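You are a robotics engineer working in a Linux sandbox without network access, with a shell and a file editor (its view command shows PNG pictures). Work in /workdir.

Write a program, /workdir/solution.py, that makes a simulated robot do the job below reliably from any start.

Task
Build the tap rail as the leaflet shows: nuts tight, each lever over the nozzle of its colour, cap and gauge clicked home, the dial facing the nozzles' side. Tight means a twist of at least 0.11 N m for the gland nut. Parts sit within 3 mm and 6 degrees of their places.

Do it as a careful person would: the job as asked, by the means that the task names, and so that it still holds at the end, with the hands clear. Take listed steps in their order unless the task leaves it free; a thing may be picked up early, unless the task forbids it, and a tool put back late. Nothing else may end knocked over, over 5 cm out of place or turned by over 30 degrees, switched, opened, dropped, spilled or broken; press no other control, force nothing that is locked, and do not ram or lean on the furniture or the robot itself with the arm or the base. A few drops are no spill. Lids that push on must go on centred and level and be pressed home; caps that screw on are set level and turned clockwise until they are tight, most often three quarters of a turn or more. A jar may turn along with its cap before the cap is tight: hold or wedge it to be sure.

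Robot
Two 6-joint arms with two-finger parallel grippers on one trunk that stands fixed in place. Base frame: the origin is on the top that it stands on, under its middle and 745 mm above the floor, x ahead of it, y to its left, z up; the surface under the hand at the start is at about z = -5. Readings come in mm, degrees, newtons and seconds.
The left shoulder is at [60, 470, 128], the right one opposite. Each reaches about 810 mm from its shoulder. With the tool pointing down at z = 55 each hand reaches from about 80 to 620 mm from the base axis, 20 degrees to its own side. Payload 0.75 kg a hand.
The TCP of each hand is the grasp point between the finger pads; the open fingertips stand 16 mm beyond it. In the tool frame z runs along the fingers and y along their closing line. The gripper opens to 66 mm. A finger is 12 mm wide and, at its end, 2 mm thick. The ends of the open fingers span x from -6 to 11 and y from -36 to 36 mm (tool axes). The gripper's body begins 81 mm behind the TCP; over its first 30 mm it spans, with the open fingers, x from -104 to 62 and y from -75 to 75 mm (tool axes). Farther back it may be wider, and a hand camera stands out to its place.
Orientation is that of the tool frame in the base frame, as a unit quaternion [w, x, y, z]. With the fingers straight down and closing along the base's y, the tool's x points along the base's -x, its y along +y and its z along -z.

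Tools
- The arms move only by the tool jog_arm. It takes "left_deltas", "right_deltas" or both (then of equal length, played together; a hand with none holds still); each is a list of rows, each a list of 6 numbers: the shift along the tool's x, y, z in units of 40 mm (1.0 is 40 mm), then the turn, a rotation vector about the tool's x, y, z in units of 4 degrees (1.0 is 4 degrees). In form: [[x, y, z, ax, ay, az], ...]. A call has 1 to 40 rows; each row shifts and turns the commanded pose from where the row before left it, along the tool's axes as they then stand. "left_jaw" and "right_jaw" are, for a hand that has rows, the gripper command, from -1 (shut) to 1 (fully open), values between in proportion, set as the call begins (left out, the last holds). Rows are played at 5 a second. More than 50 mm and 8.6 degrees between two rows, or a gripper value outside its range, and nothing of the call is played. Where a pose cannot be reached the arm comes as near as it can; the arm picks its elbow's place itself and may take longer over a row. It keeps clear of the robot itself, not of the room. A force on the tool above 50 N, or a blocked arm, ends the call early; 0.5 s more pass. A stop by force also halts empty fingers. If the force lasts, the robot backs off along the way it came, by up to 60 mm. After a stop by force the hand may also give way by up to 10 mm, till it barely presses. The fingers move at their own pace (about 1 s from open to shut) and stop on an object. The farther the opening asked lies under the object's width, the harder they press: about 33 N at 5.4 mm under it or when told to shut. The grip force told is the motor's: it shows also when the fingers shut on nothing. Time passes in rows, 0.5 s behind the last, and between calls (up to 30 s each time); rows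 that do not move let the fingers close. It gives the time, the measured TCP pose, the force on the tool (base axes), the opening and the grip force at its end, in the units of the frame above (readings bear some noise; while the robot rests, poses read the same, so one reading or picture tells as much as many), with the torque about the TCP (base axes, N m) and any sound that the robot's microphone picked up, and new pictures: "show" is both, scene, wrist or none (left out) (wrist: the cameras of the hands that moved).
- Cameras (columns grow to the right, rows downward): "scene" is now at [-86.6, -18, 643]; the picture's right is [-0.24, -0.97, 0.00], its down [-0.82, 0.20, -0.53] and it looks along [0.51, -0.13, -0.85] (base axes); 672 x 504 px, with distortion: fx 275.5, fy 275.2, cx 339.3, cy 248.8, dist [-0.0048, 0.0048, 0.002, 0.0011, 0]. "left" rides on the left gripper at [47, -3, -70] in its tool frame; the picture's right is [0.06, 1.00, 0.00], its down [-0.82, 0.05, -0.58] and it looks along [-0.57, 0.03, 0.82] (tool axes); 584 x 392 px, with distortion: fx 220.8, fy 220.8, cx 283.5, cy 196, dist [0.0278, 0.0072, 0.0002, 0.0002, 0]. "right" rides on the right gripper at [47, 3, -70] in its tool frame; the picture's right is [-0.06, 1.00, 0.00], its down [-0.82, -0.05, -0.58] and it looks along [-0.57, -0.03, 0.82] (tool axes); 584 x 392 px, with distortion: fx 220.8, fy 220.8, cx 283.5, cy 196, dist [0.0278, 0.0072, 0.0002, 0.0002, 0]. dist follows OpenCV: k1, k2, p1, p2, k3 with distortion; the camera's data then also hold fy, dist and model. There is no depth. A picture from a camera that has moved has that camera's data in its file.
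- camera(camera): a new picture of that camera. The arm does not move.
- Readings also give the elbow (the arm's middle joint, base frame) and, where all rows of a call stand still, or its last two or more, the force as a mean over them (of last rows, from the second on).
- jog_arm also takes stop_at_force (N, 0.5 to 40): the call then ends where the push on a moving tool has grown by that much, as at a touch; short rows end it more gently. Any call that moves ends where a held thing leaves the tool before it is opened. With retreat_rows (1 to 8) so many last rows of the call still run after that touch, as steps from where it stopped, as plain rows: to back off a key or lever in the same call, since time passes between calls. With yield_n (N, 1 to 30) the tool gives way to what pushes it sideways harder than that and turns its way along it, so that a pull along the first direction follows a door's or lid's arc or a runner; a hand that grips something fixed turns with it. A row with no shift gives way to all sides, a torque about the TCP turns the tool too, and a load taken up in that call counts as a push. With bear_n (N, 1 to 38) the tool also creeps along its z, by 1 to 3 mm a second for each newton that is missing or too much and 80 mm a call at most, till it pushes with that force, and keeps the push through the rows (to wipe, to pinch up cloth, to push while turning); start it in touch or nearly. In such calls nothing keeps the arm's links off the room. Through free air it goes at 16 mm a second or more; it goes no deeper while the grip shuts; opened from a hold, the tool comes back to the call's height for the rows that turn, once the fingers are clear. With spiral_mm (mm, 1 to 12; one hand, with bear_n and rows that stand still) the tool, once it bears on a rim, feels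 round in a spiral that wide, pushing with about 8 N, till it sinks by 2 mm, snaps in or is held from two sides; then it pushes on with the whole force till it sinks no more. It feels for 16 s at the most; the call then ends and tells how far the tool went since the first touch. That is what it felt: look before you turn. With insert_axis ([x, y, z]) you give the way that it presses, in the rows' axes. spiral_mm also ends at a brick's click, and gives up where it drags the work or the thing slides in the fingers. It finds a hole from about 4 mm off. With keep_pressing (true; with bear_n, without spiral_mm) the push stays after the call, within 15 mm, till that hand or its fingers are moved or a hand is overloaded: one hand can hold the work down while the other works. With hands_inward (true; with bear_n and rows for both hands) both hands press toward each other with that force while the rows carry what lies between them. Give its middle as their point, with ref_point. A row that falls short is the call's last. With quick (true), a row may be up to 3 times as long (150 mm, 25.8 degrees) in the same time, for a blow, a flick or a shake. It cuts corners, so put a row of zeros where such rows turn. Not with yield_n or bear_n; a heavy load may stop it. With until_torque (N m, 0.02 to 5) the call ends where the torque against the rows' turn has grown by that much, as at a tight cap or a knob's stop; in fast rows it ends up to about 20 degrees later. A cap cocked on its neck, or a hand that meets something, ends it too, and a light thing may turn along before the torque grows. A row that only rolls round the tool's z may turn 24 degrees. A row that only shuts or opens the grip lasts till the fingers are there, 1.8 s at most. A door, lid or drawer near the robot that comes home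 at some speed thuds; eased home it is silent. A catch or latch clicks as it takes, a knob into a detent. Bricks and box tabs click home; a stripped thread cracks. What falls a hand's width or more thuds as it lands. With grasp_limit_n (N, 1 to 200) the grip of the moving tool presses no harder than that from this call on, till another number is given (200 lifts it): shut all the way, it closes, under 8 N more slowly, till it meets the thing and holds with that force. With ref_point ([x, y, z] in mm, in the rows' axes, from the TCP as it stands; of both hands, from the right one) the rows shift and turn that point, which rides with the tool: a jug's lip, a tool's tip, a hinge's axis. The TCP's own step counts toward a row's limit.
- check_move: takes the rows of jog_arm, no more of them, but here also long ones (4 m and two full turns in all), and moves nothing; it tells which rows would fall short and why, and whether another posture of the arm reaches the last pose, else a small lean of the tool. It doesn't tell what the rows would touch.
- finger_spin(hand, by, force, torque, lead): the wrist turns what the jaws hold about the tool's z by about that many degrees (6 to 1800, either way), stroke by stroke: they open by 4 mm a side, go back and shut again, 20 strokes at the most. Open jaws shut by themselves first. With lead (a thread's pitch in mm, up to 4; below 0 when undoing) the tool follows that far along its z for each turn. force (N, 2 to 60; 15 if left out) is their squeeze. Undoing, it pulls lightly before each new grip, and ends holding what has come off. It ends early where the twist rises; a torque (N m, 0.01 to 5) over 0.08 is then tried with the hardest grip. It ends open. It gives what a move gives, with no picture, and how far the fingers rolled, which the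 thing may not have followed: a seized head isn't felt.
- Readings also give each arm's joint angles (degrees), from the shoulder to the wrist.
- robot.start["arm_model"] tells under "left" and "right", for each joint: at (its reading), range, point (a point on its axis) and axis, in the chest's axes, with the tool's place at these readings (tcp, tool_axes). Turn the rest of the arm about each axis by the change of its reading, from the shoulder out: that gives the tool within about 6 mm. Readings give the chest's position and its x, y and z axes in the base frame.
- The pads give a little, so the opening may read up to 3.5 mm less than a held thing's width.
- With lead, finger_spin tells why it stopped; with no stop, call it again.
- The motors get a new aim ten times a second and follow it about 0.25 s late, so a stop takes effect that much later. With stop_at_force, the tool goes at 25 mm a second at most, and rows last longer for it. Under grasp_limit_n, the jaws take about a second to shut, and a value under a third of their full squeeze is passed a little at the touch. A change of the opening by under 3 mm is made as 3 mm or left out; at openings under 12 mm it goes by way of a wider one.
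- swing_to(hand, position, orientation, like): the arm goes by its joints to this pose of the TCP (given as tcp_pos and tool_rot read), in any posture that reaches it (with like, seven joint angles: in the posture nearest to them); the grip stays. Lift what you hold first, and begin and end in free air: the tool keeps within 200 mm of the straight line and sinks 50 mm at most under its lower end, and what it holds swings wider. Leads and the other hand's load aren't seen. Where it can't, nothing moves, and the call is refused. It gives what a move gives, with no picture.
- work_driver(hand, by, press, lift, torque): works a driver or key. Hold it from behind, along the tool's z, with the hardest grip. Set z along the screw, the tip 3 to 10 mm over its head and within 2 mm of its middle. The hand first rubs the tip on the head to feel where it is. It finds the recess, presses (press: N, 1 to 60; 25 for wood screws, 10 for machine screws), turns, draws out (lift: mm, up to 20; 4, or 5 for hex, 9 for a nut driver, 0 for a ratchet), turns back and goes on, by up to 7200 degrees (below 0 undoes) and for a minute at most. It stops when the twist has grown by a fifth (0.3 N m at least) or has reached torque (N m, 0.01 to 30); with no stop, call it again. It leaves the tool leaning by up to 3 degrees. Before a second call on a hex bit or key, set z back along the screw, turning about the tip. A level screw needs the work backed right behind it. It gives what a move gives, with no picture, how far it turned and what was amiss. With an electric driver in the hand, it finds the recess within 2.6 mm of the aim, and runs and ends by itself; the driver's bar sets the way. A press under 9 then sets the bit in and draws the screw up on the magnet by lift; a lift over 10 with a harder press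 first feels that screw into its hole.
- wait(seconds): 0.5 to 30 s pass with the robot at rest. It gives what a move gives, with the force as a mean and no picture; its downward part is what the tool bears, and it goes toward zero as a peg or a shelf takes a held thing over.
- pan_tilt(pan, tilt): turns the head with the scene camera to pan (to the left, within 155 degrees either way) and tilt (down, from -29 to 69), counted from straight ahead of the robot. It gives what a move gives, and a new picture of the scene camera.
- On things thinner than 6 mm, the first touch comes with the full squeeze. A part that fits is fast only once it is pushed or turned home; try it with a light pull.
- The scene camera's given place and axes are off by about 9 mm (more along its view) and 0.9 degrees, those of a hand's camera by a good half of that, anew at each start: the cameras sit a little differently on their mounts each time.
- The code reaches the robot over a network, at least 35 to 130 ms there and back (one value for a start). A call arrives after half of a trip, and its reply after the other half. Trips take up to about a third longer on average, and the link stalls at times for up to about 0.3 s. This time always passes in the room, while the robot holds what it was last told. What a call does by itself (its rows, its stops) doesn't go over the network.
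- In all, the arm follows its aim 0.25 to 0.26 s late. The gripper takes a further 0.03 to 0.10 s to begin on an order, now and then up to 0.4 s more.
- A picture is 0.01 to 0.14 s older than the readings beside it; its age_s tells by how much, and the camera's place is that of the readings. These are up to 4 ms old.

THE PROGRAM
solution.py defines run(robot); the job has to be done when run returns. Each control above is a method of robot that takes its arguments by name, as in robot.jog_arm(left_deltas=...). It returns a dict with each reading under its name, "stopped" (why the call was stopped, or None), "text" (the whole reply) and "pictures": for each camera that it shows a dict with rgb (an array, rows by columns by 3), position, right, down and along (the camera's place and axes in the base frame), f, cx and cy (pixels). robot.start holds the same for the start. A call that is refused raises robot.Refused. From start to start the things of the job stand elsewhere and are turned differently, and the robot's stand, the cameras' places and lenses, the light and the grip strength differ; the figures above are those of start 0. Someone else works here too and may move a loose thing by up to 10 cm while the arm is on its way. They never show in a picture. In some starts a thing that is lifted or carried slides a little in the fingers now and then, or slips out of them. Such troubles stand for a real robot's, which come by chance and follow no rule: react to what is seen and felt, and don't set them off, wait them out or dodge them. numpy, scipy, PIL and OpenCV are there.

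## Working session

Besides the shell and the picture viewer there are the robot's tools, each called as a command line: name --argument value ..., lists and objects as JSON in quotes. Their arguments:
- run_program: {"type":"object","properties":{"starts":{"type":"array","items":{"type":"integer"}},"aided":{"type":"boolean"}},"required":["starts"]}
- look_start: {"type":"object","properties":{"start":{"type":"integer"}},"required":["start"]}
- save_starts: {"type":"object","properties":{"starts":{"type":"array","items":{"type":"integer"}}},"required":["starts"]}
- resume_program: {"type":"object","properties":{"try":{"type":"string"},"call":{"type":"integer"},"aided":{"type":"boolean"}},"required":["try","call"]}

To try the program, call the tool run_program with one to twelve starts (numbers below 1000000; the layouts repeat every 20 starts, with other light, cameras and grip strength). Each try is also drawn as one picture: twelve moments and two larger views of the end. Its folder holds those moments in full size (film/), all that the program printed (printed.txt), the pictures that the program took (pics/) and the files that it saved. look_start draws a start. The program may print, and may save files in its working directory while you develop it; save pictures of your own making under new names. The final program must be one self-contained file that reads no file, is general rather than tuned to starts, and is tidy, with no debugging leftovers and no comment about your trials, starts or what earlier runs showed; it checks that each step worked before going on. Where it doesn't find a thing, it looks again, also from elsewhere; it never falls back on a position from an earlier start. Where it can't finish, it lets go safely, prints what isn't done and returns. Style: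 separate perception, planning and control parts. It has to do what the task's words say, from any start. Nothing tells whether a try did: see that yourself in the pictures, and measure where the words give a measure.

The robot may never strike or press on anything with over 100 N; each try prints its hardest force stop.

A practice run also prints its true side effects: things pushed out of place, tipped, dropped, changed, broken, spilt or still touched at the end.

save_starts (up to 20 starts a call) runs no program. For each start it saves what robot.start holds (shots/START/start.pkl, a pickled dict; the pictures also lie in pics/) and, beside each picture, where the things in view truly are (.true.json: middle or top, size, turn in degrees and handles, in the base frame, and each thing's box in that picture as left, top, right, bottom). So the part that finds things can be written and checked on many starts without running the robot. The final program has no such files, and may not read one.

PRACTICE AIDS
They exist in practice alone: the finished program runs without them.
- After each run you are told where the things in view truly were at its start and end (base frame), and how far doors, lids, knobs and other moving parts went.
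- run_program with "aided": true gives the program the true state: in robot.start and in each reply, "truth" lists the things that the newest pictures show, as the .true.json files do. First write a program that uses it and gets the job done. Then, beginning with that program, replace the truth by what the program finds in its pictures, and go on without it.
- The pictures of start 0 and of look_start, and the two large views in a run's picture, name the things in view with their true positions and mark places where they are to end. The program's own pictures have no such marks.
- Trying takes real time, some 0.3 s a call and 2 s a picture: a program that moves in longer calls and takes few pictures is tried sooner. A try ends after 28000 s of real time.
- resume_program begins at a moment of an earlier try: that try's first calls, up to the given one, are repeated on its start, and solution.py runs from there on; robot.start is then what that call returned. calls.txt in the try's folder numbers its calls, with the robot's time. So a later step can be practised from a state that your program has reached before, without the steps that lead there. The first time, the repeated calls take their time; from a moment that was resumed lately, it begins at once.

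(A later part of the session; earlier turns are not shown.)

```bash
cd /workdir/dev; ./L 30 43; ./L 30 46; ./L 30 54; ./L 30 15
```

```text
## 030_start43
 cal8 6 of 7 leaflet 0.65 cal8 6 of 6 leaflet 0.64 fou@54q0.54
54 plug: l1/0s h0.5 (z-0.2 y-3.2)
75 plug: l0/0s h2.0 (z0.1 y-4.7)
97 plug: l32/55t l0/0s h-0.9 (z-0.5 y-4.4)
136 nut: l0/0s h0.9 (z0.4 y-0.4) T0.42 (z-0.5 y1.4)
199 nut: l0/0s h1.2 (z1.1 y0.2) T0.29
   266 CHANGED tap rail [343.0 81.0 26.0] -40.00 0 -> [345.0 81.0 26.0] -42.00 0 (z0.3 y1.2)
266 nut: l0/0s h0.9 (z0.9 y-1.1) T0.39 (z-0.2 y0.1)
352 red: (z-0.3 y5.5) r25/25s loc@356q0.44 h9.7 h0.8
   380 CHANGED tap rail [345.0 81.0 26.0] -42.00 0 -> [344.0 83.0 26.0] -42.00 0 (z0.3 y1.1)
380 yello: (z0.1 y-2.3) r18/25s in@390q0.47 h3.4 h1.4 (z-0.6 y-0.5)
418 blue: (z0.1 y-3.0) r15/15s h0.1 (z-0.1 y-0.4)
441 blank: l0/0t
   444   ! jog_arm left hand out of reach, approached as far as the arm can: row 5 (row 5: the arm would meet the robot's body; short by 3.0 mm and 0.0 degrees)
   444 blanking cap, clicked home: the left arm was stopped: out of reach <_play _play2 _play3 follow> l0/0t
   451   ! jog_arm left hand out of reach, approached as far as the arm can: row 1 (row 1: the arm would meet the robot's body; short by 4.0 mm and 1.0 degrees)
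   451 blanking cap, clicked home: the left arm was stopped: out of reach <_play _play2 _play3 follow> l15/15t loc@470q0.24
   470 blanking cap, clicked home: the blanking cap is no longer where it was <lose locate put bring> l55/35s h8.3 h7.5 h-1.1
   513 CHANGED tap rail [344.0 83.0 26.0] -42.00 0 -> [346.0 83.0 26.0] -42.00 0
   513 CHANGED yellow tap lever [332.0 70.0 78.0] -42.00 5 -> [334.0 69.0 78.0] -42.00 5 (z-1.7 y-0.1) SNAP
   529 CHANGED blanking cap [256.0 162.0 44.0] 51.00 0 -> [256.0 162.0 42.0] 51.00 0 (z-0.5 y0.6)
529 press: r27/60s loc@531q0.49 h0.8 (z0.8 y127.4) r12/15s h-1.9
   574 CHANGED blue tap lever [382.0 27.0 78.0] -42.00 5 -> [383.0 25.0 78.0] -42.00 5 (z-1.6 y-0.4) SNAP (z-3.0 y0.1) (z0.5 y1.5) (z0.7 y-0.5) (z-0.1 y-0.6) (z-0.2 y-0.0) (z-2.3 y-0.5) (z-1.2 y-1.8)
   613 The tap rail is built.
ta-1 re-1 ta-1 ye-1 ta-1 bl-1 gl gl gl bl pr-1 614 total real 1193 cpu 141
## 030_start46
 cal8 7 of 7 leaflet 0.72 cal8 6 of 6 leaflet 0.51
52 plug: l0/0s in@59q0.48 in@60q0.49 in@61q0.49 h-0.9 (z0.2 y-8.3)
74 plug: l0/0s h1.4 (z-0.3 y0.8)
96 plug: l2/65s in@103q0.53 h2.7 h0.2 (z-0.3 y0.0)
129 nut:
   132   ! jog_arm left hand out of reach, approached as far as the arm can: row 3 (row 3: the arm would meet the robot's body; short by 10.0 mm and 0.0 degrees)
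   132 nut of the red tap, tight: the left arm was stopped: out of reach <_play _play2 _play3 follow>
   135   ! jog_arm left hand out of reach, approached as far as the arm can: row 2 (row 2: the arm would meet the robot's body; short by 9.0 mm and 0.0 degrees)
   135 nut of the red tap, tight: the left arm was stopped: out of reach <_play _play2 _play3 follow>
   138   ! jog_arm left hand out of reach, approached as far as the arm can: row 2 (row 2: the arm would meet the robot's body; short by 9.0 mm and 0.0 degrees)
   138 nut of the red tap, tight: the left arm was stopped: out of reach <_play _play2 _play3 follow>
   141   ! jog_arm left hand out of reach, approached as far as the arm can: row 2 (row 2: the arm would meet the robot's body; short by 8.0 mm and 0.0 degrees)
   141 nut of the red tap, tight: the left arm was stopped: out of reach <_play _play2 _play3 follow>
   144   ! jog_arm left hand out of reach, approached as far as the arm can: row 2 (row 2: the arm would meet the robot's body; short by 11.0 mm and 0.0 degrees)
   144 nut of the red tap, tight: the left arm was stopped: out of reach <_play _play2 _play3 follow>
   147   ! jog_arm left hand out of reach, approached as far as the arm can: row 2 (row 2: the arm would meet the robot's body; short by 23.0 mm and 2.0 degrees)
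   147 nut of the red tap, tight: the left arm was stopped: out of reach <_play _play2 _play3 follow>
   150   ! jog_arm left hand out of reach, approached as far as the arm can: row 1 (row 1: the arm would meet the robot's body; short by 3.0 mm and 0.0 degrees)
   150 nut of the red tap, tight: the left arm was stopped: out of reach <_play _play2 _play3 follow>
   153   ! jog_arm left hand out of reach, approached as far as the arm can: row 3 (row 3: the arm would meet the robot's body; short by 15.0 mm and 0.0 degrees)
   153 nut of the red tap, tight: the left arm was stopped: out of reach <_play _play2 _play3 follow>
   156   ! jog_arm left hand out of reach, approached as far as the arm can: row 2 (row 2: the arm would meet the robot's body; short by 5.0 mm and 0.0 degrees)
   156 nut of the red tap, tight: the left arm was stopped: out of reach <_play _play2 _play3 follow>
   159   ! jog_arm left hand out of reach, approached as far as the arm can: row 3 (row 3: the arm would meet the robot's body; short by 16.0 mm and 0.0 degrees)
   159 nut of the red tap, tight: the left arm was stopped: out of reach <_play _play2 _play3 follow>
159 nut:
   162   ! jog_arm left hand out of reach, approached as far as the arm can: row 4 (row 4: the arm would meet the robot's body; short by 16.0 mm and 0.0 degrees)
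   162 nut of the yellow tap, tight: the left arm was stopped: out of reach <_play _play2 _play3 follow>
   165   ! jog_arm left hand out of reach, approached as far as the arm can: row 2 (row 2: the arm would meet the robot's body; short by 3.0 mm and 0.0 degrees)
   165 nut of the yellow tap, tight: the left arm was stopped: out of reach <_play _play2 _play3 follow>
   168   ! jog_arm left hand out of reach, approached as far as the arm can: row 3 (row 3: the arm would meet the robot's body; short by 11.0 mm and 1.0 degrees)
   168 nut of the yellow tap, tight: the left arm was stopped: out of reach <_play _play2 _play3 follow>
   171   ! jog_arm left hand out of reach, approached as far as the arm can: row 2 (row 2: the arm would meet the robot's body; short by 10.0 mm and 0.0 degrees)
   171 nut of the yellow tap, tight: the left arm was stopped: out of reach <_play _play2 _play3 follow>
   174   ! jog_arm left hand out of reach, approached as far as the arm can: row 3 (row 3: the arm would meet the robot's body; short by 14.0 mm and 0.0 degrees)
   174 nut of the yellow tap, tight: the left arm was stopped: out of reach <_play _play2 _play3 follow>
   177   ! jog_arm left hand out of reach, approached as far as the arm can: row 4 (row 4: the arm would meet the robot's body; short by 6.0 mm and 0.0 degrees)
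   177 nut of the yellow tap, tight: the left arm was stopped: out of reach <_play _play2 _play3 follow>
   180   ! jog_arm left hand out of reach, approached as far as the arm can: row 5 (row 5: joint 5 at its end (1 is at the shoulder); short by 10.0 mm and 0.0 degrees)
   180 nut of the yellow tap, tight: the left arm was stopped: out of reach <_play _play2 _play3 follow>
   183   ! jog_arm left hand out of reach, approached as far as the arm can: row 2 (row 2: joint 5 at its end (1 is at the shoulder); short by 9.0 mm and 0.0 degrees)
   183 nut of the yellow tap, tight: the left arm was stopped: out of reach <_play _play2 _play3 follow> l10/10s
   194   ! jog_arm stopped in row 6 (left hand): the held thing left the tool; the commanded pose is now the measured one
   194 nut of the yellow tap, tight: the left arm was stopped: stopped in row 6 (left hand): the held thing left the tool; the commanded pose is now the measured one <_play _play2 _play3 follow>
   195 nut of the yellow tap, tight: the gland nut slipped out of the fingers <lose check_grip free_hand advance>
195 nut: l15/15s in@209q0.48 base@209s0.42 in@210q0.48 base@210s0.39
   210 nut of the blue tap, tight: the rail or a board is no longer where it was <sight_base take_aim insert set_in>
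   212 landmark ((0.75 [0.1 -1.0 0.5 -0.4 -0.2 -0.1]) (0.75 [0.1 -1.0 0.5 -0.4 -0.2 -0.1]))
   215 landmark ((0.60 [-0.4 0.4 -0.8 -0.0 -0.2 -0.1]) (0.60 [-0.4 0.4 -0.8 -0.0 -0.2 -0.1]) (0.78 [-1.1 0.0 -1.5 -0.2 0.3 -0.1]) (0.78 [-1.1 0.0 -1.5 -0.2 0.3 -0.1]))
   217 landmark ((0.82 [0.1 0.2 -0.3 -0.3 -0.3 -0.1]) (0.82 [0.1 0.2 -0.3 -0.3 -0.3 -0.1])) r0/0s in@238q0.48 in@239q0.52 h1.8 (z0.3 y-0.4) T0.36
   295 CHANGED tap rail [282.0 -24.0 18.0] -33.00 0 -> [284.0 -25.0 18.0] -33.00 0 (z-1.3 y-1.0)
295 blue: (z-0.3 y-3.8) r0/0s in@305q0.5 in@306q0.49 h0.9 (z0.6 y-3.2) in@326q0.46 (z-0.2 y-0.5)
332 blank: l0/0s in@341q0.46 in@342q0.38 h-1.5 (z-0.4 y-0.5) SNAP (z-0.6 y-2.2)
374 press: r25/65s base@383s0.48 h14.6 base@392s0.49 h-0.4
   405 CHANGED red tap lever [403.0 -392.0 8.0] -129.00 0 -> [401.0 -395.0 8.0] -130.00 0
   405 CHANGED yellow tap lever [253.0 -396.0 8.0] -109.00 0 -> [252.0 -398.0 8.0] -110.00 0
   405 CHANGED tap rail parts board [319.0 -301.0 4.0] -93.00 0 -> [319.0 -303.0 4.0] -94.00 0 base@405s0.47 (z-0.6 y-94.6) r0/0s
   413 CHANGED red tap lever [401.0 -395.0 8.0] -130.00 0 -> [399.0 -395.0 8.0] -130.00 0
   413 CHANGED yellow tap lever [252.0 -398.0 8.0] -110.00 0 -> [250.0 -399.0 8.0] -110.00 0
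   413 CHANGED tap rail parts board [319.0 -303.0 4.0] -94.00 0 -> [317.0 -304.0 4.0] -94.00 0 in@413q0.53 in@414q0.49 in@415q0.48 h11.8 in@423q0.48 h11.8 h1.1
   444 CHANGED tap rail [284.0 -25.0 18.0] -33.00 0 -> [283.0 -27.0 18.0] -34.00 0
   444 CHANGED blue tap lever [329.0 -76.0 70.0] -34.00 5 -> [327.0 -79.0 70.0] -34.00 5 (z0.3 y1.0) in@451q0.53 SNAP (z-1.0 y-0.7) l0/0s in@465q0.52 h1.1 (z0.5 y0.6) T0.30
   527 CHANGED tap rail [283.0 -27.0 18.0] -34.00 0 -> [283.0 -27.0 18.0] -38.00 0
   527 CHANGED blue tap lever [327.0 -79.0 70.0] -34.00 5 -> [325.0 -82.0 70.0] -38.00 5
   527 CHANGED blanking cap [183.0 41.0 36.0] 119.00 0 -> [188.0 46.0 35.0] 115.00 0
   527 CHANGED pressure gauge [383.0 -93.0 58.0] -34.00 0 -> [378.0 -100.0 58.0] -38.00 0 (z-0.6 y2.2) l0/0s h0.8 (z1.7 y-0.8) T0.39
   618 CHANGED tap rail [283.0 -27.0 18.0] -38.00 0 -> [280.0 -23.0 18.0] -48.00 0
   618 CHANGED blue tap lever [325.0 -82.0 70.0] -38.00 5 -> [311.0 -84.0 70.0] -48.00 5
   618 CHANGED blanking cap [188.0 46.0 35.0] 115.00 0 -> [199.0 66.0 35.0] 105.00 0
   618 CHANGED pressure gauge [378.0 -100.0 58.0] -38.00 0 -> [361.0 -112.0 58.0] -48.00 0 base@618s0.47 (z-0.7 y-1.8) (z-0.2 y-3.5) r1/0s in@629q0.53 h1.0 (z-0.3 y-2.9) (z0.1 y0.9) (z-0.3 y-1.9) r0/0s in@665q0.54 h0.5 (z0.2 y-0.8) (z-0.7 y-0.7) (z-1.6 y-1.3) ins@683q0.5 ins@684q0.54 (z-0.6 y-1.0)
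   685 The tap rail is built.
ta0 re1 ta1 ye-1 ta0 bl0 gl gl gl bl pr0 686 total real 1303 cpu 125
## 030_start54
 cal8 6 of 7 leaflet 0.66 cal8 6 of 6 leaflet 0.68
52 plug: l0/0s h0.3 (z-0.0 y3.0)
73 plug: l0/0s h0.9 (z0.2 y1.9)
96 plug: r52/35s h-1.3 (z-0.3 y-6.5)
120 nut: l0/0s h1.5 (z0.5 y0.7) (z0.3 y0.9)
   201 nut of the red tap, tight: the gland nut doesn't get tight <screw_down settle advance do> (z-0.2 y1.1) (z0.7 y1.5)
   254 nut of the red tap, tight: the gland nut doesn't get tight <screw_down settle advance do> (z-0.0 y1.7) T0.29 (z0.0 y1.4)
307 nut: l0/0s h0.4 (z1.7 y-1.1) T0.28 (z-1.2 y-0.9)
383 nut: l0/0s h0.9 (z0.5 y-1.1) T0.28 (z-1.4 y-1.5)
455 red: (z-0.2 y-5.0) r0/0s h-0.7 (z0.4 y-3.3) (z-0.5 y-1.1)
493 yello: (z-0.2 y-1.4) r5/5t r46/45t r1/0s h0.7 (z0.1 y-0.4)
547 blue: (z0.2 y-1.9) r0/0t r0/0s h0.0 (z-0.1 y-1.1)
587 blank: l0/0s h0.2 (z-0.4 y-0.5) SNAP
   623 CHANGED blanking cap [323.0 24.0 40.0] -58.00 0 -> [323.0 23.0 38.0] -59.00 0 (z-0.6 y-0.7)
623 press: r46/45s h12.5 h12.4 h12.4 h12.0 h-1.0 (z-0.3 y1.0) in@688q0.51 SNAP (z-1.7 y-0.0) (z0.3 y-0.7) (z0.6 y0.1) (z-0.0 y-0.2) (z-2.3 y-1.5) (z-2.1 y0.6)
   705 The tap rail is built.
ta-1 re-1 ta0 ye0 ta-1 bl-1 gl gl gl bl pr1 706 total real 1328 cpu 113
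## 030_start15
 cal8 7 of 7 leaflet 0.68 cal8 5 of 5 leaflet 0.72
94 plug: l5/5s h0.0 (z0.0 y7.6)
114 plug: l10/10s h0.2 (z-0.2 y-0.6)
133 plug: r51/35s h0.7 (z-0.5 y-0.3)
155 nut: l5/5s in@164q0.51 h1.6 (z0.9 y-0.9)
   239 CHANGED tap rail [322.0 -55.0 18.0] 3.00 0 -> [319.0 -54.0 18.0] 2.00 0 (z-2.0 y-0.5)
   239 nut of the red tap, tight: the gland nut doesn't get tight <screw_down settle advance do> (z-2.1 y-0.5) T0.36
   267 CHANGED tap rail [319.0 -54.0 18.0] 2.00 0 -> [315.0 -68.0 18.0] -13.00 0 base@267s0.21
   267 nut of the red tap, tight: the rail or a board is no longer where it was <sight_base anchor inspect screw_down>
   269 landmark ((0.72 [-3.5 -15.3 0.6 -0.2 -0.1 -15.0]))
   271 landmark ((0.94 [-0.2 0.1 -0.5 0.2 0.1 0.0]) (0.94 [-0.2 0.1 -0.5 0.2 0.1 0.0]))
   273 landmark ((0.79 [-0.1 0.5 -0.8 -0.2 0.1 0.0]) (0.79 [-0.1 0.5 -0.9 -0.2 0.1 0.0])) (z-2.1 y-1.2)
274 nut: l10/10s h1.3 (z1.7 y0.7) T0.34
   357 CHANGED tap rail [315.0 -68.0 18.0] -13.00 0 -> [313.0 -69.0 18.0] -33.00 0 base@357s0.26
   357 nut of the yellow tap, tight: the rail or a board is no longer where it was <sight_base anchor inspect screw_down>
   359 landmark ((0.73 [-0.9 -1.3 0.9 -0.2 -0.1 -19.9]))
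   361 landmark ((0.95 [-0.1 -0.3 -0.4 0.2 0.1 -0.1]) (0.95 [-0.1 -0.3 -0.4 0.1 0.1 -0.1]))
   363 landmark ((0.80 [0.5 -0.3 -0.8 -0.2 -0.0 0.0]) (0.80 [0.4 -0.3 -0.8 -0.2 -0.0 -0.0])) (z-2.4 y-0.5)
364 nut: l25/25s h0.9 (z0.9 y-1.6) T0.37
   444 CHANGED tap rail [313.0 -69.0 18.0] -33.00 0 -> [326.0 -55.0 18.0] -50.00 0 base@444s0.21
   444 nut of the blue tap, tight: the rail or a board is no longer where it was <sight_base anchor inspect screw_down>
   446 landmark ((0.73 [12.0 14.6 -0.3 -0.5 -0.2 -17.5]))
   448 landmark ((0.95 [-0.0 0.1 -0.1 0.2 0.2 0.0]) (0.95 [-0.0 0.1 -0.1 0.2 0.2 0.0]))
   450 landmark ((0.81 [-0.1 0.1 -1.0 -0.2 0.0 -0.0]) (0.81 [-0.1 0.1 -1.0 -0.2 0.0 -0.0])) (z-2.0 y-3.3)
451 red: (z-0.1 y-1.6) r2/0s loc@453q0.33
   453 red lever over its nozzle: the red lever is no longer where it was <lose locate reach grasp> (z0.2 y-1.4) r1/0s h0.9 (z1.7 y-0.4)
483 yello: (z-0.4 y1.9) r0/0s h2.8 h0.9 (z0.7 y0.7)
511 blue: (z-0.1 y2.6) r0/0s in@519q0.45 in@520q0.46 in@521q0.53 h-0.3 (z0.9 y1.9) (z0.9 y-0.0)
551 blank: l0/0s h-1.7
   573 CHANGED red tap lever [270.0 -15.0 70.0] -51.00 5 -> [271.0 -17.0 70.0] -51.00 5
   573 CHANGED pressure gauge [401.0 -209.0 12.0] -6.00 90 -> [401.0 -211.0 12.0] -5.00 90 (z-1.2 y-0.4) SNAP (z-0.2 y-0.5)
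590 press: r55/35s h13.0 h12.9 h12.9 h13.0 h13.0 h12.7 h12.7 h12.7
   662 CHANGED tap rail parts board [376.0 -296.0 4.0] -86.00 0 -> [380.0 -294.0 4.0] -86.00 0 h12.6 h12.7 h12.5 h12.7 h12.8 h12.0 h10.8 h11.1
   728 pressure gauge, clicked home: the pressure gauge doesn't go into its seat <insert set_in bring advance>
   731 CHANGED tap rail parts board [380.0 -294.0 4.0] -86.00 0 -> [383.0 -293.0 4.0] -86.00 0 r55/35s
   741 pressure gauge, clicked home: the pressure gauge lies otherwise than it seemed <reach grasp pick bring> r41/50s loc@745q0.41
   745 pressure gauge, clicked home: the pressure gauge is no longer where it was <lose locate reach grasp> r55/35s
   752 pressure gauge, clicked home: the pressure gauge lies otherwise than it seemed <reach grasp pick bring> r46/45s loc@756q0.51 h0.5 (z-0.5 y170.5) r2/0s in@784q0.45 in@785q0.5 in@786q0.52 h12.9 in@796q0.5 h12.8 h-0.1
   816 CHANGED tap rail [326.0 -55.0 18.0] -50.00 0 -> [326.0 -57.0 18.0] -51.00 0
   816 CHANGED yellow tap lever [312.0 -66.0 70.0] -50.00 5 -> [312.0 -68.0 70.0] -50.00 5
   816 CHANGED blue tap lever [354.0 -117.0 70.0] -51.00 5 -> [353.0 -119.0 70.0] -51.00 5 (z0.6 y1.3) SNAP (z0.1 y0.5) (z1.6 y-0.1) (z0.8 y0.5) (z-0.2 y-0.5) (z-1.3 y-0.9) (z-2.9 y0.2)
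   840 The tap rail is built.
ta0 re0 ta0 ye1 ta1 bl0 gl gl gl bl pr1 841 total real 1514 cpu 162
```

```bash
cd /workdir/dev; ./L 30 16; ./L 30 17; ./L 30 19; ./L 30 40
```

```text
## 030_start16
 cal8 6 of 7 leaflet 0.67 cal8 7 of 7 leaflet 0.60
53 plug: l0/0s h1.1 (z0.0 y-9.0)
76 plug: l1/0s h-0.6 (z-0.2 y3.9)
97 plug: l1/0s h-0.4 (z-0.2 y-2.6)
119 nut: l0/0s h1.5 (z1.1 y-2.3) T0.33 (z-0.9 y-3.2)
192 nut: l0/0s h0.7 (z0.2 y0.4) T0.31 (z-0.6 y1.1)
275 nut: l13/20s
   280   ! jog_arm left hand out of reach, approached as far as the arm can: row 1 (row 1: the arm would meet the robot's body; short by 6.0 mm and 1.0 degrees)
   280 nut of the blue tap, tight: the left arm was stopped: out of reach <_play _play2 _play3 follow> l16/20s
   285 nut of the blue tap, tight: the gland nut lies otherwise than it seemed <reach grasp pick bring> l13/25s h0.9 (z0.6 y0.2) T0.37 (z-1.1 y0.6)
348 red: (z0.1 y-2.5) r0/0s h-0.1 (z1.3 y-3.6) (z-0.1 y0.1)
388 yello: (z-0.2 y-1.0) r10/10s
   391 CHANGED yellow tap lever [284.0 -220.0 14.0] 156.00 0 -> [233.0 -305.0 14.0] 158.00 0 loc@391q-0.18
   391 yellow lever over its nozzle: the yellow lever is no longer where it was <lose locate reach grasp> (z-0.2 y0.5) r10/10s h0.3 (z0.5 y1.1)
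416 blue: (z-0.0 y-3.7) r17/0t in@426q0.5 in@427q0.52 l0/0s in@442q0.48 h-0.3 (z0.6 y-2.3) (z0.4 y-0.7)
470 blank: l5/5s h6.6 h-1.2 (z-0.4 y-0.3) SNAP
   513 CHANGED blanking cap [252.0 -82.0 42.0] -86.00 0 -> [251.0 -83.0 40.0] -86.00 0 (z-0.6 y-0.8)
513 press: r38/50s h-1.1
   536 CHANGED tap rail parts board [276.0 -253.0 10.0] -90.00 0 -> [273.0 -253.0 10.0] -89.00 0 (z-1.3 y-97.6) r34/35s h1.1 ins@560q0.53 (z-2.2 y1.4) SNAP (z-0.9 y0.1) (z-0.1 y-0.1) (z0.3 y0.6) (z0.1 y-1.0) (z-1.3 y-0.4) (z-1.7 y2.0)
   588 The tap rail is built.
ta0 re0 ta1 BAD[yellow 0.8 -18.1 79.0 y1.0 t6.0] ta-1 bl-1 gl gl gl bl pr0 589 total real 1124 cpu 122
## 030_start17
Not done: pressure gauge, clicked home
 cal8 6 of 6 leaflet 0.71
   23 CHANGED pressure gauge [322.0 -358.0 12.0] -101.00 90 -> [349.0 -343.0 12.0] -99.00 90 fou@25q0.48 cal8 6 of 6 leaflet 0.58
53 plug: l5/5s h1.1 (z-0.3 y-1.3)
74 plug: l0/0s h-0.2 (z0.0 y2.4)
95 plug: l16/80s h24.3 base@110s0.42 h23.8 h23.8 h24.0 h24.1 h24.0 h23.9 h23.5
   152 plug of the blue tap: the taper plug can't go in as it is held <take_aim insert set_in bring> l2/0s h0.6 (z-0.2 y3.8)
183 nut: l0/0s h1.4 (z0.5 y-1.1) T0.40 (z-1.6 y-2.1)
253 nut: l0/0s h1.2 (z0.7 y-0.1) T0.41 (z-0.4 y-0.1)
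339 nut: l0/0s h0.5 (z-0.1 y0.1) T0.29 (z-1.4 y-0.8)
411 red: (z0.1 y-5.5) r0/0s h0.2 (z0.7 y0.3)
437 yello: (z-0.3 y1.7) r0/0s h0.5 (z0.6 y1.8) (z-0.2 y0.5)
475 blue: (z-0.2 y6.0) r0/0s in@485q0.53 h0.6 (z0.5 y4.7) (z-0.2 y0.8)
513 blank: l2/10s THUD | STOPPED IN ROW 7 (LEFT 
   522 blanking cap, clicked home: the left arm was stopped: stopped in row 7 (left hand): the held thing left the tool; the commanded pose is now the measured one <_play _play2 _play3 follow>
   523 blanking cap, clicked home: the blanking cap slipped out of the fingers <lose check_grip free_hand advance> fou@530q0.54 l0/0t loc@531q0.5 loc@532q0.41
   532 blanking cap, clicked home: the blanking cap is no longer where it was <lose locate reach grasp> l40/50s h9.0 h9.5 h9.2 h9.3 h10.0 h10.0 h9.9 h9.9 h10.2 h10.1 h10.2 h10.3 h10.5 h-0.5 (z-1.6 y-0.1) SNAP (z-0.3 y-0.9)
693 press: r54/35s loc@694q0.06
   694 pressure gauge, clicked home: the pressure gauge is no longer where it was <lose locate reach grasp>
   699 pressure gauge, clicked home: the pressure gauge can't be taken as it seems to lie <lose choose_move bring advance>
   705 pressure gauge, clicked home: the pressure gauge can't be taken as it seems to lie <lose choose_move bring advance>
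   711 pressure gauge, clicked home: the pressure gauge can't be taken as it seems to lie <lose choose_move bring advance>
   717 pressure gauge, clicked home: the pressure gauge can't be taken as it seems to lie <lose choose_move bring advance>
   723 pressure gauge, clicked home: the pressure gauge can't be taken as it seems to lie <lose choose_move bring advance>
   729 pressure gauge, clicked home: the pressure gauge can't be taken as it seems to lie <lose choose_move bring advance>
   735 pressure gauge, clicked home: the pressure gauge can't be taken as it seems to lie <lose choose_move bring advance>
   741 pressure gauge, clicked home: the pressure gauge can't be taken as it seems to lie <lose choose_move bring advance>
   747 pressure gauge, clicked home: the pressure gauge can't be taken as it seems to lie <lose choose_move bring advance> (z-1.1 y0.2) (z-0.0 y0.9) (z-0.7 y0.8) (z-1.9 y-0.7)
   757 pressure gauge, clicked home: the pressure gauge can't be taken as it seems to lie <lose choose_move bring advance>
   763 pressure gauge, clicked home: the pressure gauge can't be taken as it seems to lie <lose choose_move bring advance>
   769 pressure gauge, clicked home: the pressure gauge can't be taken as it seems to lie <lose choose_move bring advance>
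   775 pressure gauge, clicked home: the pressure gauge can't be taken as it seems to lie <lose choose_move bring advance>
   781 pressure gauge, clicked home: the pressure gauge can't be taken as it seems to lie <lose choose_move bring advance>
   786 pressure gauge, clicked home: the pressure gauge can't be taken as it seems to lie <lose choose_move bring advance>
   792 pressure gauge, clicked home: the pressure gauge can't be taken as it seems to lie <lose choose_move bring advance>
   798 pressure gauge, clicked home: the pressure gauge can't be taken as it seems to lie <lose choose_move bring advance>
   804 pressure gauge, clicked home: the pressure gauge can't be taken as it seems to lie <lose choose_move bring advance>
   810 pressure gauge, clicked home: the pressure gauge can't be taken as it seems to lie <lose choose_move bring advance>
   811 Not done: pressure gauge, clicked home
ta0 re0 ta0 ye1 ta1 bl1 gl gl gl bl BAD[pressure -187.4 308.7 21.0 y98.0 t90.0] 812 total real 1718 cpu 278
## 030_start19
Not done: pressure gauge, clicked home
 cal8 6 of 7 leaflet 0.62 cal8 6 of 6 leaflet 0.75
52 plug: l0/0s h0.1 (z-0.1 y-3.5)
76 plug: l0/0s h0.3 (z0.1 y10.0)
97 plug: l22/70t l5/5s h-0.2 (z-0.2 y2.5)
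137 nut: l0/0s h1.7 (z0.8 y-0.4) T0.29 (z-1.1 y-0.7)
224 nut: l18/10s h0.9 (z0.2 y0.2) (z-1.8 y0.1)
   307 nut of the yellow tap, tight: the gland nut doesn't get tight <screw_down settle advance do> (z-1.9 y-0.0) T0.36 (z-2.7 y0.8)
331 nut: l1/5s h1.8 (z1.8 y-0.1)
   401   ! jog_arm stopped in row 1 (left hand): the held thing left the tool; the commanded pose is now the measured one
   401 nut of the blue tap, tight: the left arm was stopped: stopped in row 1 (left hand): the held thing left the tool; the commanded pose is now the measured one <_play _play2 _play3 follow> (z-3.2 y-2.5) T0.33 (z-2.1 y-2.2)
421 red: (z0.4 y-4.3) r1/0s h0.7 (z3.1 y0.1) (z0.7 y-0.2)
462 yello: (z-0.0 y2.7) r0/0s in@471q0.5 h0.6 (z0.3 y0.7)
486 blue: (z0.1 y2.6) r10/10s h1.0 ins@514q-0.01 ins@515q-0.05 ins@516q-0.08 (z19.8 y0.0)
   516 blue lever over its nozzle: the blue lever is not in its seat <lose inspect leave set_in> (z0.3 y-2.1) r10/10s h0.7 ins@545q-0.13 ins@546q-0.09 ins@547q-0.14 (z12.2 y0.1)
   547 blue lever over its nozzle: the blue lever is not in its seat <lose inspect leave set_in> (z0.2 y-2.9) r55/35t l15/15s h0.3 (z1.0 y0.0)
598 blank: l0/0s h7.6 h-0.6 (z-0.7 y0.0) SNAP (z-0.4 y-0.4)
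636 press:
   636 pressure gauge, clicked home: the pressure gauge can't be taken as it seems to lie <lose choose_move bring advance>
   642 pressure gauge, clicked home: the pressure gauge can't be taken as it seems to lie <lose choose_move bring advance>
   647 pressure gauge, clicked home: the pressure gauge can't be taken as it seems to lie <lose choose_move bring advance>
   652 pressure gauge, clicked home: the pressure gauge can't be taken as it seems to lie <lose choose_move bring advance>
   657 pressure gauge, clicked home: the pressure gauge can't be taken as it seems to lie <lose choose_move bring advance>
   662 pressure gauge, clicked home: the pressure gauge can't be taken as it seems to lie <lose choose_move bring advance>
   667 pressure gauge, clicked home: the pressure gauge can't be taken as it seems to lie <lose choose_move bring advance>
   672 pressure gauge, clicked home: the pressure gauge can't be taken as it seems to lie <lose choose_move bring advance>
   677 pressure gauge, clicked home: the pressure gauge can't be taken as it seems to lie <lose choose_move bring advance>
   682 pressure gauge, clicked home: the pressure gauge can't be taken as it seems to lie <lose choose_move bring advance> (z0.5 y0.7) (z0.7 y0.7) (z0.8 y0.3) (z-2.0 y1.4)
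   691 pressure gauge, clicked home: the pressure gauge can't be taken as it seems to lie <lose choose_move bring advance>
   696 pressure gauge, clicked home: the pressure gauge can't be taken as it seems to lie <lose choose_move bring advance>
   701 pressure gauge, clicked home: the pressure gauge can't be taken as it seems to lie <lose choose_move bring advance>
   706 pressure gauge, clicked home: the pressure gauge can't be taken as it seems to lie <lose choose_move bring advance>
   711 pressure gauge, clicked home: the pressure gauge can't be taken as it seems to lie <lose choose_move bring advance>
   716 pressure gauge, clicked home: the pressure gauge can't be taken as it seems to lie <lose choose_move bring advance>
   721 pressure gauge, clicked home: the pressure gauge can't be taken as it seems to lie <lose choose_move bring advance>
   726 pressure gauge, clicked home: the pressure gauge can't be taken as it seems to lie <lose choose_move bring advance>
   731 pressure gauge, clicked home: the pressure gauge can't be taken as it seems to lie <lose choose_move bring advance>
   736 pressure gauge, clicked home: the pressure gauge can't be taken as it seems to lie <lose choose_move bring advance>
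   737 Not done: pressure gauge, clicked home
re0 ye0 ta0 bl0 gl gl gl bl BAD[pressure 108.8 -333.2 21.0 y99.0 t90.0] 738 total real 1594 cpu 250
## 030_start40
 cal8 6 of 6 leaflet 0.72 cal8 6 of 6 leaflet 0.81
50 plug: r15/15s h-0.3 (z-0.4 y3.8)
72 plug: l5/5s h0.1 (z-0.4 y1.3)
94 plug: l0/0s h0.0 (z-0.2 y2.2)
116 nut: l15/15s h1.1 (z-0.2 y-0.1) T0.42 (z-2.1 y-1.3)
186 nut: l5/5s in@197q0.54 h1.1 (z0.5 y-0.5) T0.37 (z-2.4 y-2.0)
261 nut: l0/0s h2.0 (z1.1 y0.6) T0.29
   336 CHANGED tap rail [255.0 -63.0 22.0] 158.00 0 -> [256.0 -61.0 22.0] 157.00 0 (z-2.1 y-0.9)
336 red: (z-0.3 y-3.9) r1/0s h0.3 (z0.6 y-0.4)
363 yello: (z-0.7 y2.9) r15/5s h0.8 (z0.9 y1.2)
387 blue: (z-0.4 y4.8) r15/15s h0.2 (z0.8 y4.0) (z0.6 y0.6)
422 blank: l5/5t r0/0s h0.4 (z-0.3 y0.4) SNAP (z-0.7 y2.5)
478 press: r55/35s h14.9 h12.7 h1.2 (z-1.5 y-1.0) SNAP (z-1.6 y-1.1) (z0.3 y-0.5) (z1.5 y0.8) (z1.1 y1.1) (z-1.2 y1.5) (z-2.1 y-1.5)
   541 The tap rail is built.
ta1 re0 ta0 ye1 ta1 bl1 gl gl gl bl pr0 542 total real 1051 cpu 110
```

```bash
cd /workdir/runs; awk '$1>=155 && $1<=275' 030_start15/log.txt | grep -v "low " | cut -c1-150; echo; awk '$1>=330 && $1<=357' 030_start15/log.txt | grep -v "low " | cut -c1-150
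```

```text
155 inspect taper plug q 0.87 74 [1.2 0.7 -1.4 0.9 -0.4 -0.5] yaw-178 tilt1 T[-1.3 3.4 3.3] yaw-176 tilt0
155 sits taper plug [0.5 0.4 -0.5 0.5 -0.3 -0.3]
155 ===== nut of the red tap, tight real 569 cpu 116 sim 455.5
155 MOVE gland nut [276.3 182.4 6.9] left hold (0 0 7) tilts 5 5 open 52 to [257.1 -60.9 37.7] seat cost 0.24 cpu 117
157 locate gland nut q 0.72 146 [0.4 -0.4 -0.1 0.0 -0.0 -10.8] yaw-13 tilt0 T[-3.7 4.0 1.1] yaw102 tilt0
158 locate gland nut q 0.70 158 [0.0 -0.1 0.1 0.0 0.0 9.4] yaw-4 tilt0 T[-3.7 4.2 1.0] yaw102 tilt0
161 reached err [0.1 -0.2 0.1 -0.2 0.2 -0.1] F [0.1 -1.2 2.3] T 0.05 w 51.50 roll 113
163 in hand gland nut q 0.59 121 [-0.1 0.1 0.4 0.0 0.8 -0.1] yaw-4 tilt1 T[-2.9 3.4 0.9] yaw102 tilt0
164 in hand gland nut q 0.51 88 [0.0 -0.0 -0.1 0.2 -0.3 0.2] yaw-28 tilt0 T[-0.9 2.8 2.8] yaw83 tilt1
165 in hand gland nut q 0.56 111 [-0.1 -0.0 0.1 -0.0 -0.1 -0.1] yaw-28 tilt0 T[-1.6 3.0 2.5] yaw83 tilt1
165 base s 0.66 695 [-0.0 0.0 -0.7 0.1 0.4 0.1]
180 hop 0 1.63
183 inspect gland nut q 0.67 91 [-0.1 0.5 -0.4 0.9 -0.6 29.5] yaw2 tilt1 T[-1.3 2.9 2.3] yaw83 tilt0
183 sits gland nut [0.2 -0.0 0.9 0.8 -0.3 -0.9]
190 stroke err [0.5 2.2 3.1 0.3 -0.1 -0.0] F [0.1 1.0 4.6] T -0.01 w 34.60 roll 160
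198 stroke err [1.9 0.5 2.2 0.1 0.0 -0.0] F [-0.2 0.2 1.5] T 0.00 w 34.60 roll 160
206 stroke err [1.2 -0.8 0.1 -0.1 -0.0 0.1] F [0.9 -0.2 -2.6] T 0.05 w 34.60 roll 160
215 stroke err [-0.2 0.2 -1.0 -0.1 0.1 -0.1] F [-1.4 -3.5 -9.5] T 0.05 w 34.60 roll 160
225 stroke err [-0.9 -0.4 -0.7 -0.2 0.1 0.2] F [-0.4 -2.6 -7.9] T 0.00 w 34.80 roll 160
233 stroke err [0.0 -0.4 -0.9 -0.2 0.2 0.3] F [-0.5 -2.9 -7.5] T 0.06 w 35.10 roll 160
239 CHANGED tap rail [322.0 -55.0 18.0] 3.00 0 -> [319.0 -54.0 18.0] 2.00 0
239 base s 0.55 756 [-0.9 1.1 0.3 -0.4 0.6 -0.6]
239 inspect gland nut q 0.63 80 [-2.2 -0.1 -3.0 -0.2 -1.5 0.5] yaw1 tilt2 T[-0.9 2.7 2.3] yaw-26 tilt0
239 sits gland nut [-2.0 -0.0 -2.0 0.5 -1.8 -0.5]
239 nut of the red tap, tight: the gland nut doesn't get tight
239 SETBACK screw_down < settle < advance < do
240 base s 0.75 689 [-2.1 0.0 1.4 -0.0 -0.1 -0.0]
240 inspect gland nut q 0.89 188 [2.2 -0.0 -0.1 -1.0 1.8 -0.1] yaw1 tilt0 T[-1.2 2.5 2.4] yaw-26 tilt0
240 sits gland nut [0.1 -0.1 -2.1 -0.4 0.0 -0.5]
246   ! jog_arm stopped in row 10 (right hand): the torque grew by the amount asked; the commanded pose is now the measured one
246 stroke err [0.0 0.0 0.0 0.0 0.0 0.0] F [-0.4 -1.3 4.6] T -0.02 w 34.80 roll -38
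247 more err [0.1 -0.0 0.1 -0.0 -0.0 1.1] F [1.4 0.7 -4.2] T 0.07 w 34.80 roll -38
248 more err [0.2 0.3 0.1 0.1 -0.1 1.3] F [1.8 4.8 -5.3] T 0.11 w 34.80 roll -37
249 more err [0.2 0.3 0.1 0.1 -0.1 1.6] F [0.4 1.5 -6.3] T 0.14 w 34.80 roll -36
250 more err [0.2 0.3 0.1 0.1 0.0 1.5] F [0.3 -1.0 -6.9] T 0.06 w 34.80 roll -35
251 more err [0.2 0.3 0.1 0.1 -0.2 1.3] F [0.3 -0.2 -7.6] T 0.08 w 34.80 roll -33
252 more err [0.2 0.3 0.1 0.1 -0.0 1.3] F [0.7 0.6 -8.8] T 0.11 w 34.80 roll -32
253 more err [0.2 0.3 0.1 0.1 -0.0 1.3] F [0.7 1.3 -9.5] T 0.10 w 34.80 roll -31
254 more err [0.2 0.3 0.1 0.1 0.0 1.5] F [0.9 1.8 -9.5] T 0.11 w 34.80 roll -30
255 more err [0.2 0.3 0.1 -0.0 -0.1 1.6] F [1.5 2.4 -10.3] T 0.13 w 34.80 roll -29
256 more err [0.2 0.3 0.1 0.1 -0.0 1.3] F [0.5 2.1 -11.3] T 0.14 w 34.80 roll -27
257 more err [0.2 0.3 0.1 0.1 -0.1 1.5] F [1.7 2.7 -11.9] T 0.15 w 34.80 roll -26
258 more err [0.2 0.4 0.1 0.1 -0.1 1.6] F [1.4 3.7 -11.8] T 0.14 w 34.80 roll -25
259 more err [0.2 0.4 0.1 0.1 -0.1 1.4] F [2.3 3.3 -12.8] T 0.09 w 34.80 roll -24
260 more err [0.2 0.4 0.1 0.2 -0.1 1.4] F [2.4 3.7 -12.4] T 0.14 w 34.80 roll -23
261 more err [0.2 0.3 0.1 0.0 -0.1 1.5] F [2.0 3.3 -11.9] T 0.14 w 34.80 roll -22
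262 more err [0.2 0.3 0.1 0.0 -0.1 2.7] F [2.1 2.0 -12.4] T 0.36 w 34.80 roll -22
267 CHANGED tap rail [319.0 -54.0 18.0] 2.00 0 -> [315.0 -68.0 18.0] -13.00 0
267 base s 0.21 2292 [-1.9 1.2 0.6 -0.0 0.0 -0.9]
267 nut of the red tap, tight: the rail or a board is no longer where it was
267 SETBACK sight_base < anchor < inspect < screw_down < settle < advance < do
269 landmark ((0.72 [-3.5 -15.3 0.6 -0.2 -0.1 -15.0]))
271 landmark ((0.94 [-0.2 0.1 -0.5 0.2 0.1 0.0]) (0.94 [-0.2 0.1 -0.5 0.2 0.1 0.0]))
273 landmark ((0.79 [-0.1 0.5 -0.8 -0.2 0.1 0.0]) (0.79 [-0.1 0.5 -0.9 -0.2 0.1 0.0]))
274 inspect gland nut q 0.89 184 [0.0 -0.2 0.1 -0.3 -0.3 -0.7] yaw-14 tilt1 T[-1.7 2.2 2.3] yaw-161 tilt0
274 sits gland nut [0.2 -0.3 -2.1 -0.6 -0.3 -1.2]
274 MOVE gland nut [208.3 333.9 6.3] left hold (0 0 7) tilts 10 10 open 52 to [315.8 -71.2 37.7] seat cost 0.85 cpu 121

332   ! jog_arm stopped in row 9 (right hand): the torque grew by the amount asked; the commanded pose is now the measured one
332 stroke err [0.0 0.0 0.0 0.0 0.0 0.0] F [0.3 1.6 4.3] T -0.07 w 35.10 roll -19
333 more err [0.0 0.0 0.2 -0.0 -0.2 1.2] F [0.9 0.7 -9.0] T 0.02 w 35.10 roll -19
334 more err [0.0 0.0 0.2 0.0 -0.0 1.0] F [1.7 2.7 -9.8] T 0.05 w 35.10 roll -18
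335 more err [0.0 0.0 0.2 0.0 -0.0 1.3] F [1.7 3.0 -8.5] T 0.07 w 35.10 roll -17
336 more err [0.0 0.0 0.2 0.0 -0.1 1.3] F [0.1 0.3 -10.4] T 0.04 w 35.10 roll -16
337 more err [0.0 0.0 0.1 0.0 -0.1 1.0] F [3.1 4.5 -7.0] T 0.09 w 35.10 roll -14
338 more err [0.0 0.0 0.1 -0.0 -0.0 1.2] F [1.3 1.9 -7.5] T 0.09 w 35.10 roll -13
339 more err [0.0 0.0 0.1 -0.0 -0.0 1.3] F [0.0 1.1 -7.7] T 0.11 w 35.10 roll -12
340 more err [0.0 0.0 0.1 0.0 -0.0 1.5] F [1.3 0.5 -8.8] T 0.08 w 35.10 roll -11
341 more err [0.0 -0.0 0.1 -0.1 0.0 1.5] F [-0.7 0.9 -10.6] T 0.09 w 35.10 roll -10
342 more err [0.0 0.0 0.1 0.0 -0.1 1.4] F [1.2 3.4 -9.2] T 0.15 w 35.10 roll -9
343 more err [0.0 0.0 0.1 0.0 -0.1 1.5] F [2.2 3.4 -10.1] T 0.10 w 35.10 roll -7
344 more err [0.0 0.0 0.1 0.0 -0.1 1.6] F [1.9 2.9 -10.2] T 0.15 w 35.10 roll -6
345 more err [0.0 0.0 0.1 -0.0 -0.0 1.8] F [1.8 1.0 -10.6] T 0.14 w 35.10 roll -5
346 more err [0.0 0.0 0.1 -0.0 -0.1 1.4] F [-0.9 -1.0 -12.9] T 0.14 w 35.10 roll -4
347 more err [0.0 0.0 0.1 0.1 -0.2 1.5] F [0.7 0.5 -12.4] T 0.14 w 35.10 roll -3
348 more err [0.0 0.0 0.1 -0.0 0.0 1.6] F [1.2 0.3 -12.8] T 0.14 w 35.10 roll -2
349 more err [0.0 0.0 0.1 0.0 -0.1 1.7] F [-0.2 0.9 -12.4] T 0.13 w 35.10 roll 0
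350 more err [0.0 0.0 0.1 0.0 -0.1 1.7] F [0.3 1.2 -13.2] T 0.14 w 35.10 roll 1
351 more err [0.0 0.0 0.1 -0.0 -0.0 2.1] F [-0.1 0.1 -12.3] T 0.25 w 35.10 roll 1
352 more err [0.0 0.0 0.1 -0.0 -0.0 3.3] F [0.8 1.8 -12.3] T 0.34 w 35.10 roll 1
357 CHANGED tap rail [315.0 -68.0 18.0] -13.00 0 -> [313.0 -69.0 18.0] -33.00 0
357 base s 0.26 1838 [-2.9 0.5 -3.1 1.0 1.4 3.2]
357 SETBACK sight_base < anchor < inspect < screw_down < settle < advance < do
```

```bash
cd /workdir/runs; awk '$1>=128 && $1<=310' 030_start54/log.txt | grep -v "low " | cut -c1-150
```

```text
129 in hand gland nut q 0.75 187 [0.2 0.1 0.6 0.3 0.3 -0.4] yaw9 tilt0 T[-0.5 1.8 0.6] yaw-122 tilt0
130 in hand gland nut q 0.68 160 [0.1 -0.0 -0.1 -0.1 0.2 0.1] yaw0 tilt0 T[-0.1 2.7 2.4] yaw-131 tilt0
131 in hand gland nut q 0.59 122 [-0.1 -0.0 0.1 0.1 -0.2 0.1] yaw0 tilt0 T[0.2 1.9 2.5] yaw-131 tilt0
131 base s 0.69 881 [0.3 0.0 -0.3 -0.0 0.2 -0.0]
141 hop 0 1.51
144 inspect gland nut q 0.71 96 [0.1 0.1 -0.4 -0.4 0.6 -149.5] yaw-149 tilt1 T[0.4 2.4 2.8] yaw-132 tilt0
144 sits gland nut [0.1 -0.1 0.5 -0.7 0.0 0.7]
152 stroke err [1.1 0.4 2.2 0.0 0.2 0.4] F [-2.9 -5.0 -1.5] T 0.01 w 34.80 roll 159
160 stroke err [2.1 0.7 2.5 -0.1 -0.1 -0.1] F [2.2 4.8 1.9] T 0.01 w 34.80 roll 160
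169 stroke err [0.7 0.6 2.3 -0.0 0.0 0.1] F [-0.5 -1.7 -2.0] T 0.01 w 34.50 roll 160
178 stroke err [0.5 0.2 2.2 -0.0 0.1 0.0] F [-2.5 -5.7 -0.4] T 0.03 w 34.50 roll 160
186 stroke err [1.2 0.3 1.6 -0.0 -0.0 0.1] F [1.0 2.4 -0.5] T -0.01 w 34.50 roll 160
195 stroke err [0.4 1.3 3.4 0.1 -0.1 -0.0] F [-0.7 -2.0 -0.2] T 0.02 w 33.20 roll 160
201 inspect gland nut q 0.79 131 [0.0 -0.1 -0.2 -0.1 -1.2 0.3] yaw-149 tilt1 T[0.3 2.2 3.0] yaw87 tilt0
201 sits gland nut [0.2 -0.0 0.3 -0.0 1.0 0.9]
201 nut of the red tap, tight: the gland nut doesn't get tight
201 SETBACK screw_down < settle < advance < do
202 inspect gland nut q 0.82 137 [-0.0 0.5 -0.5 -0.8 0.4 0.1] yaw-149 tilt1 T[0.5 2.3 3.5] yaw87 tilt0
202 sits gland nut [-0.1 -0.5 -0.2 0.5 0.3 1.1]
203 base s 0.70 1483 [0.1 0.6 -1.0 -0.3 0.4 -0.1]
208 stroke err [0.5 0.5 2.5 -0.0 -0.1 0.2] F [-0.5 0.3 -0.8] T 0.03 w 33.50 roll 160
216 stroke err [1.1 0.7 3.0 0.1 -0.2 0.4] F [1.2 2.4 -0.8] T 0.01 w 33.00 roll 160
224 stroke err [1.4 1.0 3.3 0.1 -0.0 0.6] F [3.2 5.1 0.3] T 0.02 w 32.80 roll 159
234 stroke err [1.3 0.1 1.7 -0.1 0.0 0.1] F [-0.4 -1.2 0.2] T -0.04 w 31.20 roll 160
243 stroke err [1.8 0.5 2.1 0.1 -0.1 0.2] F [-1.0 -3.0 -1.4] T -0.03 w 31.00 roll 160
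254 inspect gland nut q 0.72 125 [0.3 -0.5 0.9 0.5 -0.1 0.4] yaw-149 tilt1 T[1.0 2.3 2.7] yaw-63 tilt0
254 sits gland nut [-0.1 0.1 0.7 0.1 0.6 1.5]
254 nut of the red tap, tight: the gland nut doesn't get tight
254 SETBACK screw_down < settle < advance < do
255 inspect gland nut q 0.78 125 [-0.0 0.5 -0.7 -0.2 0.4 0.2] yaw-148 tilt0 T[0.5 2.0 3.4] yaw-63 tilt0
255 sits gland nut [-0.3 -0.4 -0.0 0.1 0.2 1.7]
261 stroke err [-0.0 -0.3 -0.9 -0.0 -0.0 0.6] F [-3.8 -5.0 -9.4] T 0.00 w 32.50 roll 159
268 stroke err [-1.0 0.4 -1.2 -0.1 0.2 0.6] F [-1.6 -1.5 -4.7] T 0.01 w 33.00 roll 159
276 stroke err [-0.0 -0.0 -1.0 -0.0 0.0 0.7] F [0.6 1.7 -11.7] T 0.05 w 32.00 roll 159
285   ! jog_arm stopped in row 15 (right hand): the torque grew by the amount asked; the commanded pose is now the measured one
285 stroke err [0.0 0.0 0.0 0.0 0.0 0.0] F [-0.4 0.0 1.8] T -0.04 w 31.50 roll 39
286 more err [0.0 0.0 0.1 0.0 0.0 0.7] F [1.8 3.3 -4.6] T 0.03 w 31.50 roll 40
287 more err [0.1 0.0 0.1 -0.1 -0.1 0.8] F [0.5 2.6 -5.5] T 0.08 w 31.50 roll 41
288 more err [0.1 0.0 0.1 0.0 -0.1 0.9] F [0.0 1.0 -7.8] T 0.07 w 31.50 roll 42
289 more err [0.1 0.0 0.1 0.0 -0.0 1.4] F [1.0 1.7 -10.0] T 0.12 w 31.50 roll 43
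290 more err [0.1 0.0 0.1 -0.1 -0.1 0.9] F [1.5 2.2 -7.8] T 0.07 w 31.50 roll 44
291 more err [0.0 0.0 0.1 -0.1 -0.1 1.3] F [-0.1 -1.0 -9.8] T 0.11 w 31.50 roll 45
292 more err [-0.0 0.0 0.1 0.1 -0.1 1.1] F [1.9 5.1 -7.3] T 0.09 w 31.50 roll 47
293 more err [0.1 0.0 0.1 -0.0 -0.1 1.5] F [2.4 5.9 -6.2] T 0.10 w 31.50 roll 47
294 more err [0.1 0.0 0.1 -0.0 -0.1 1.2] F [2.1 5.3 -6.9] T 0.07 w 31.50 roll 49
295 more err [0.2 0.0 0.0 -0.0 -0.1 1.1] F [0.3 -0.9 -8.8] T 0.17 w 31.50 roll 50
296 more err [0.1 0.0 0.1 -0.0 -0.0 0.8] F [2.1 3.0 -7.0] T 0.12 w 31.50 roll 52
297 more err [0.2 0.0 0.1 -0.0 -0.0 1.3] F [-0.6 -0.5 -8.1] T 0.10 w 31.50 roll 52
298 more err [0.2 0.0 0.1 0.0 -0.1 1.3] F [1.6 3.7 -6.7] T 0.11 w 31.50 roll 54
299 more err [0.1 0.0 0.1 0.0 -0.0 1.3] F [-0.8 -1.9 -9.1] T 0.12 w 31.20 roll 55
300 more err [0.1 0.0 0.1 -0.1 -0.1 1.3] F [0.7 1.6 -6.5] T 0.10 w 31.20 roll 56
301 more err [0.2 0.0 0.1 0.0 -0.2 2.0] F [1.8 2.8 -6.8] T 0.23 w 31.20 roll 57
302 more err [0.3 0.0 0.1 -0.1 -0.2 2.8] F [1.0 1.4 -6.6] T 0.29 w 31.20 roll 57
307 base s 0.76 1250 [0.7 -0.0 -2.6 0.3 -0.5 0.2]
307 inspect gland nut q 0.73 106 [-0.2 -0.3 0.0 -0.2 0.2 -0.3] yaw-148 tilt0 T[-0.1 1.7 -0.6] yaw-137 tilt0
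307 sits gland nut [-0.0 -0.3 0.0 0.3 -0.1 1.4]
307 MOVE gland nut [216.9 325.2 10.4] left hold (0 0 7) tilts 0 0 open 52 to [219.2 -39.1 41.6] seat cost 0.41 cpu 90
310 locate gland nut q 0.92 225 [0.1 0.0 -0.4 0.0 0.0 -0.2] yaw-5 tilt0 T[-2.1 1.8 2.0] yaw-169 tilt0
```

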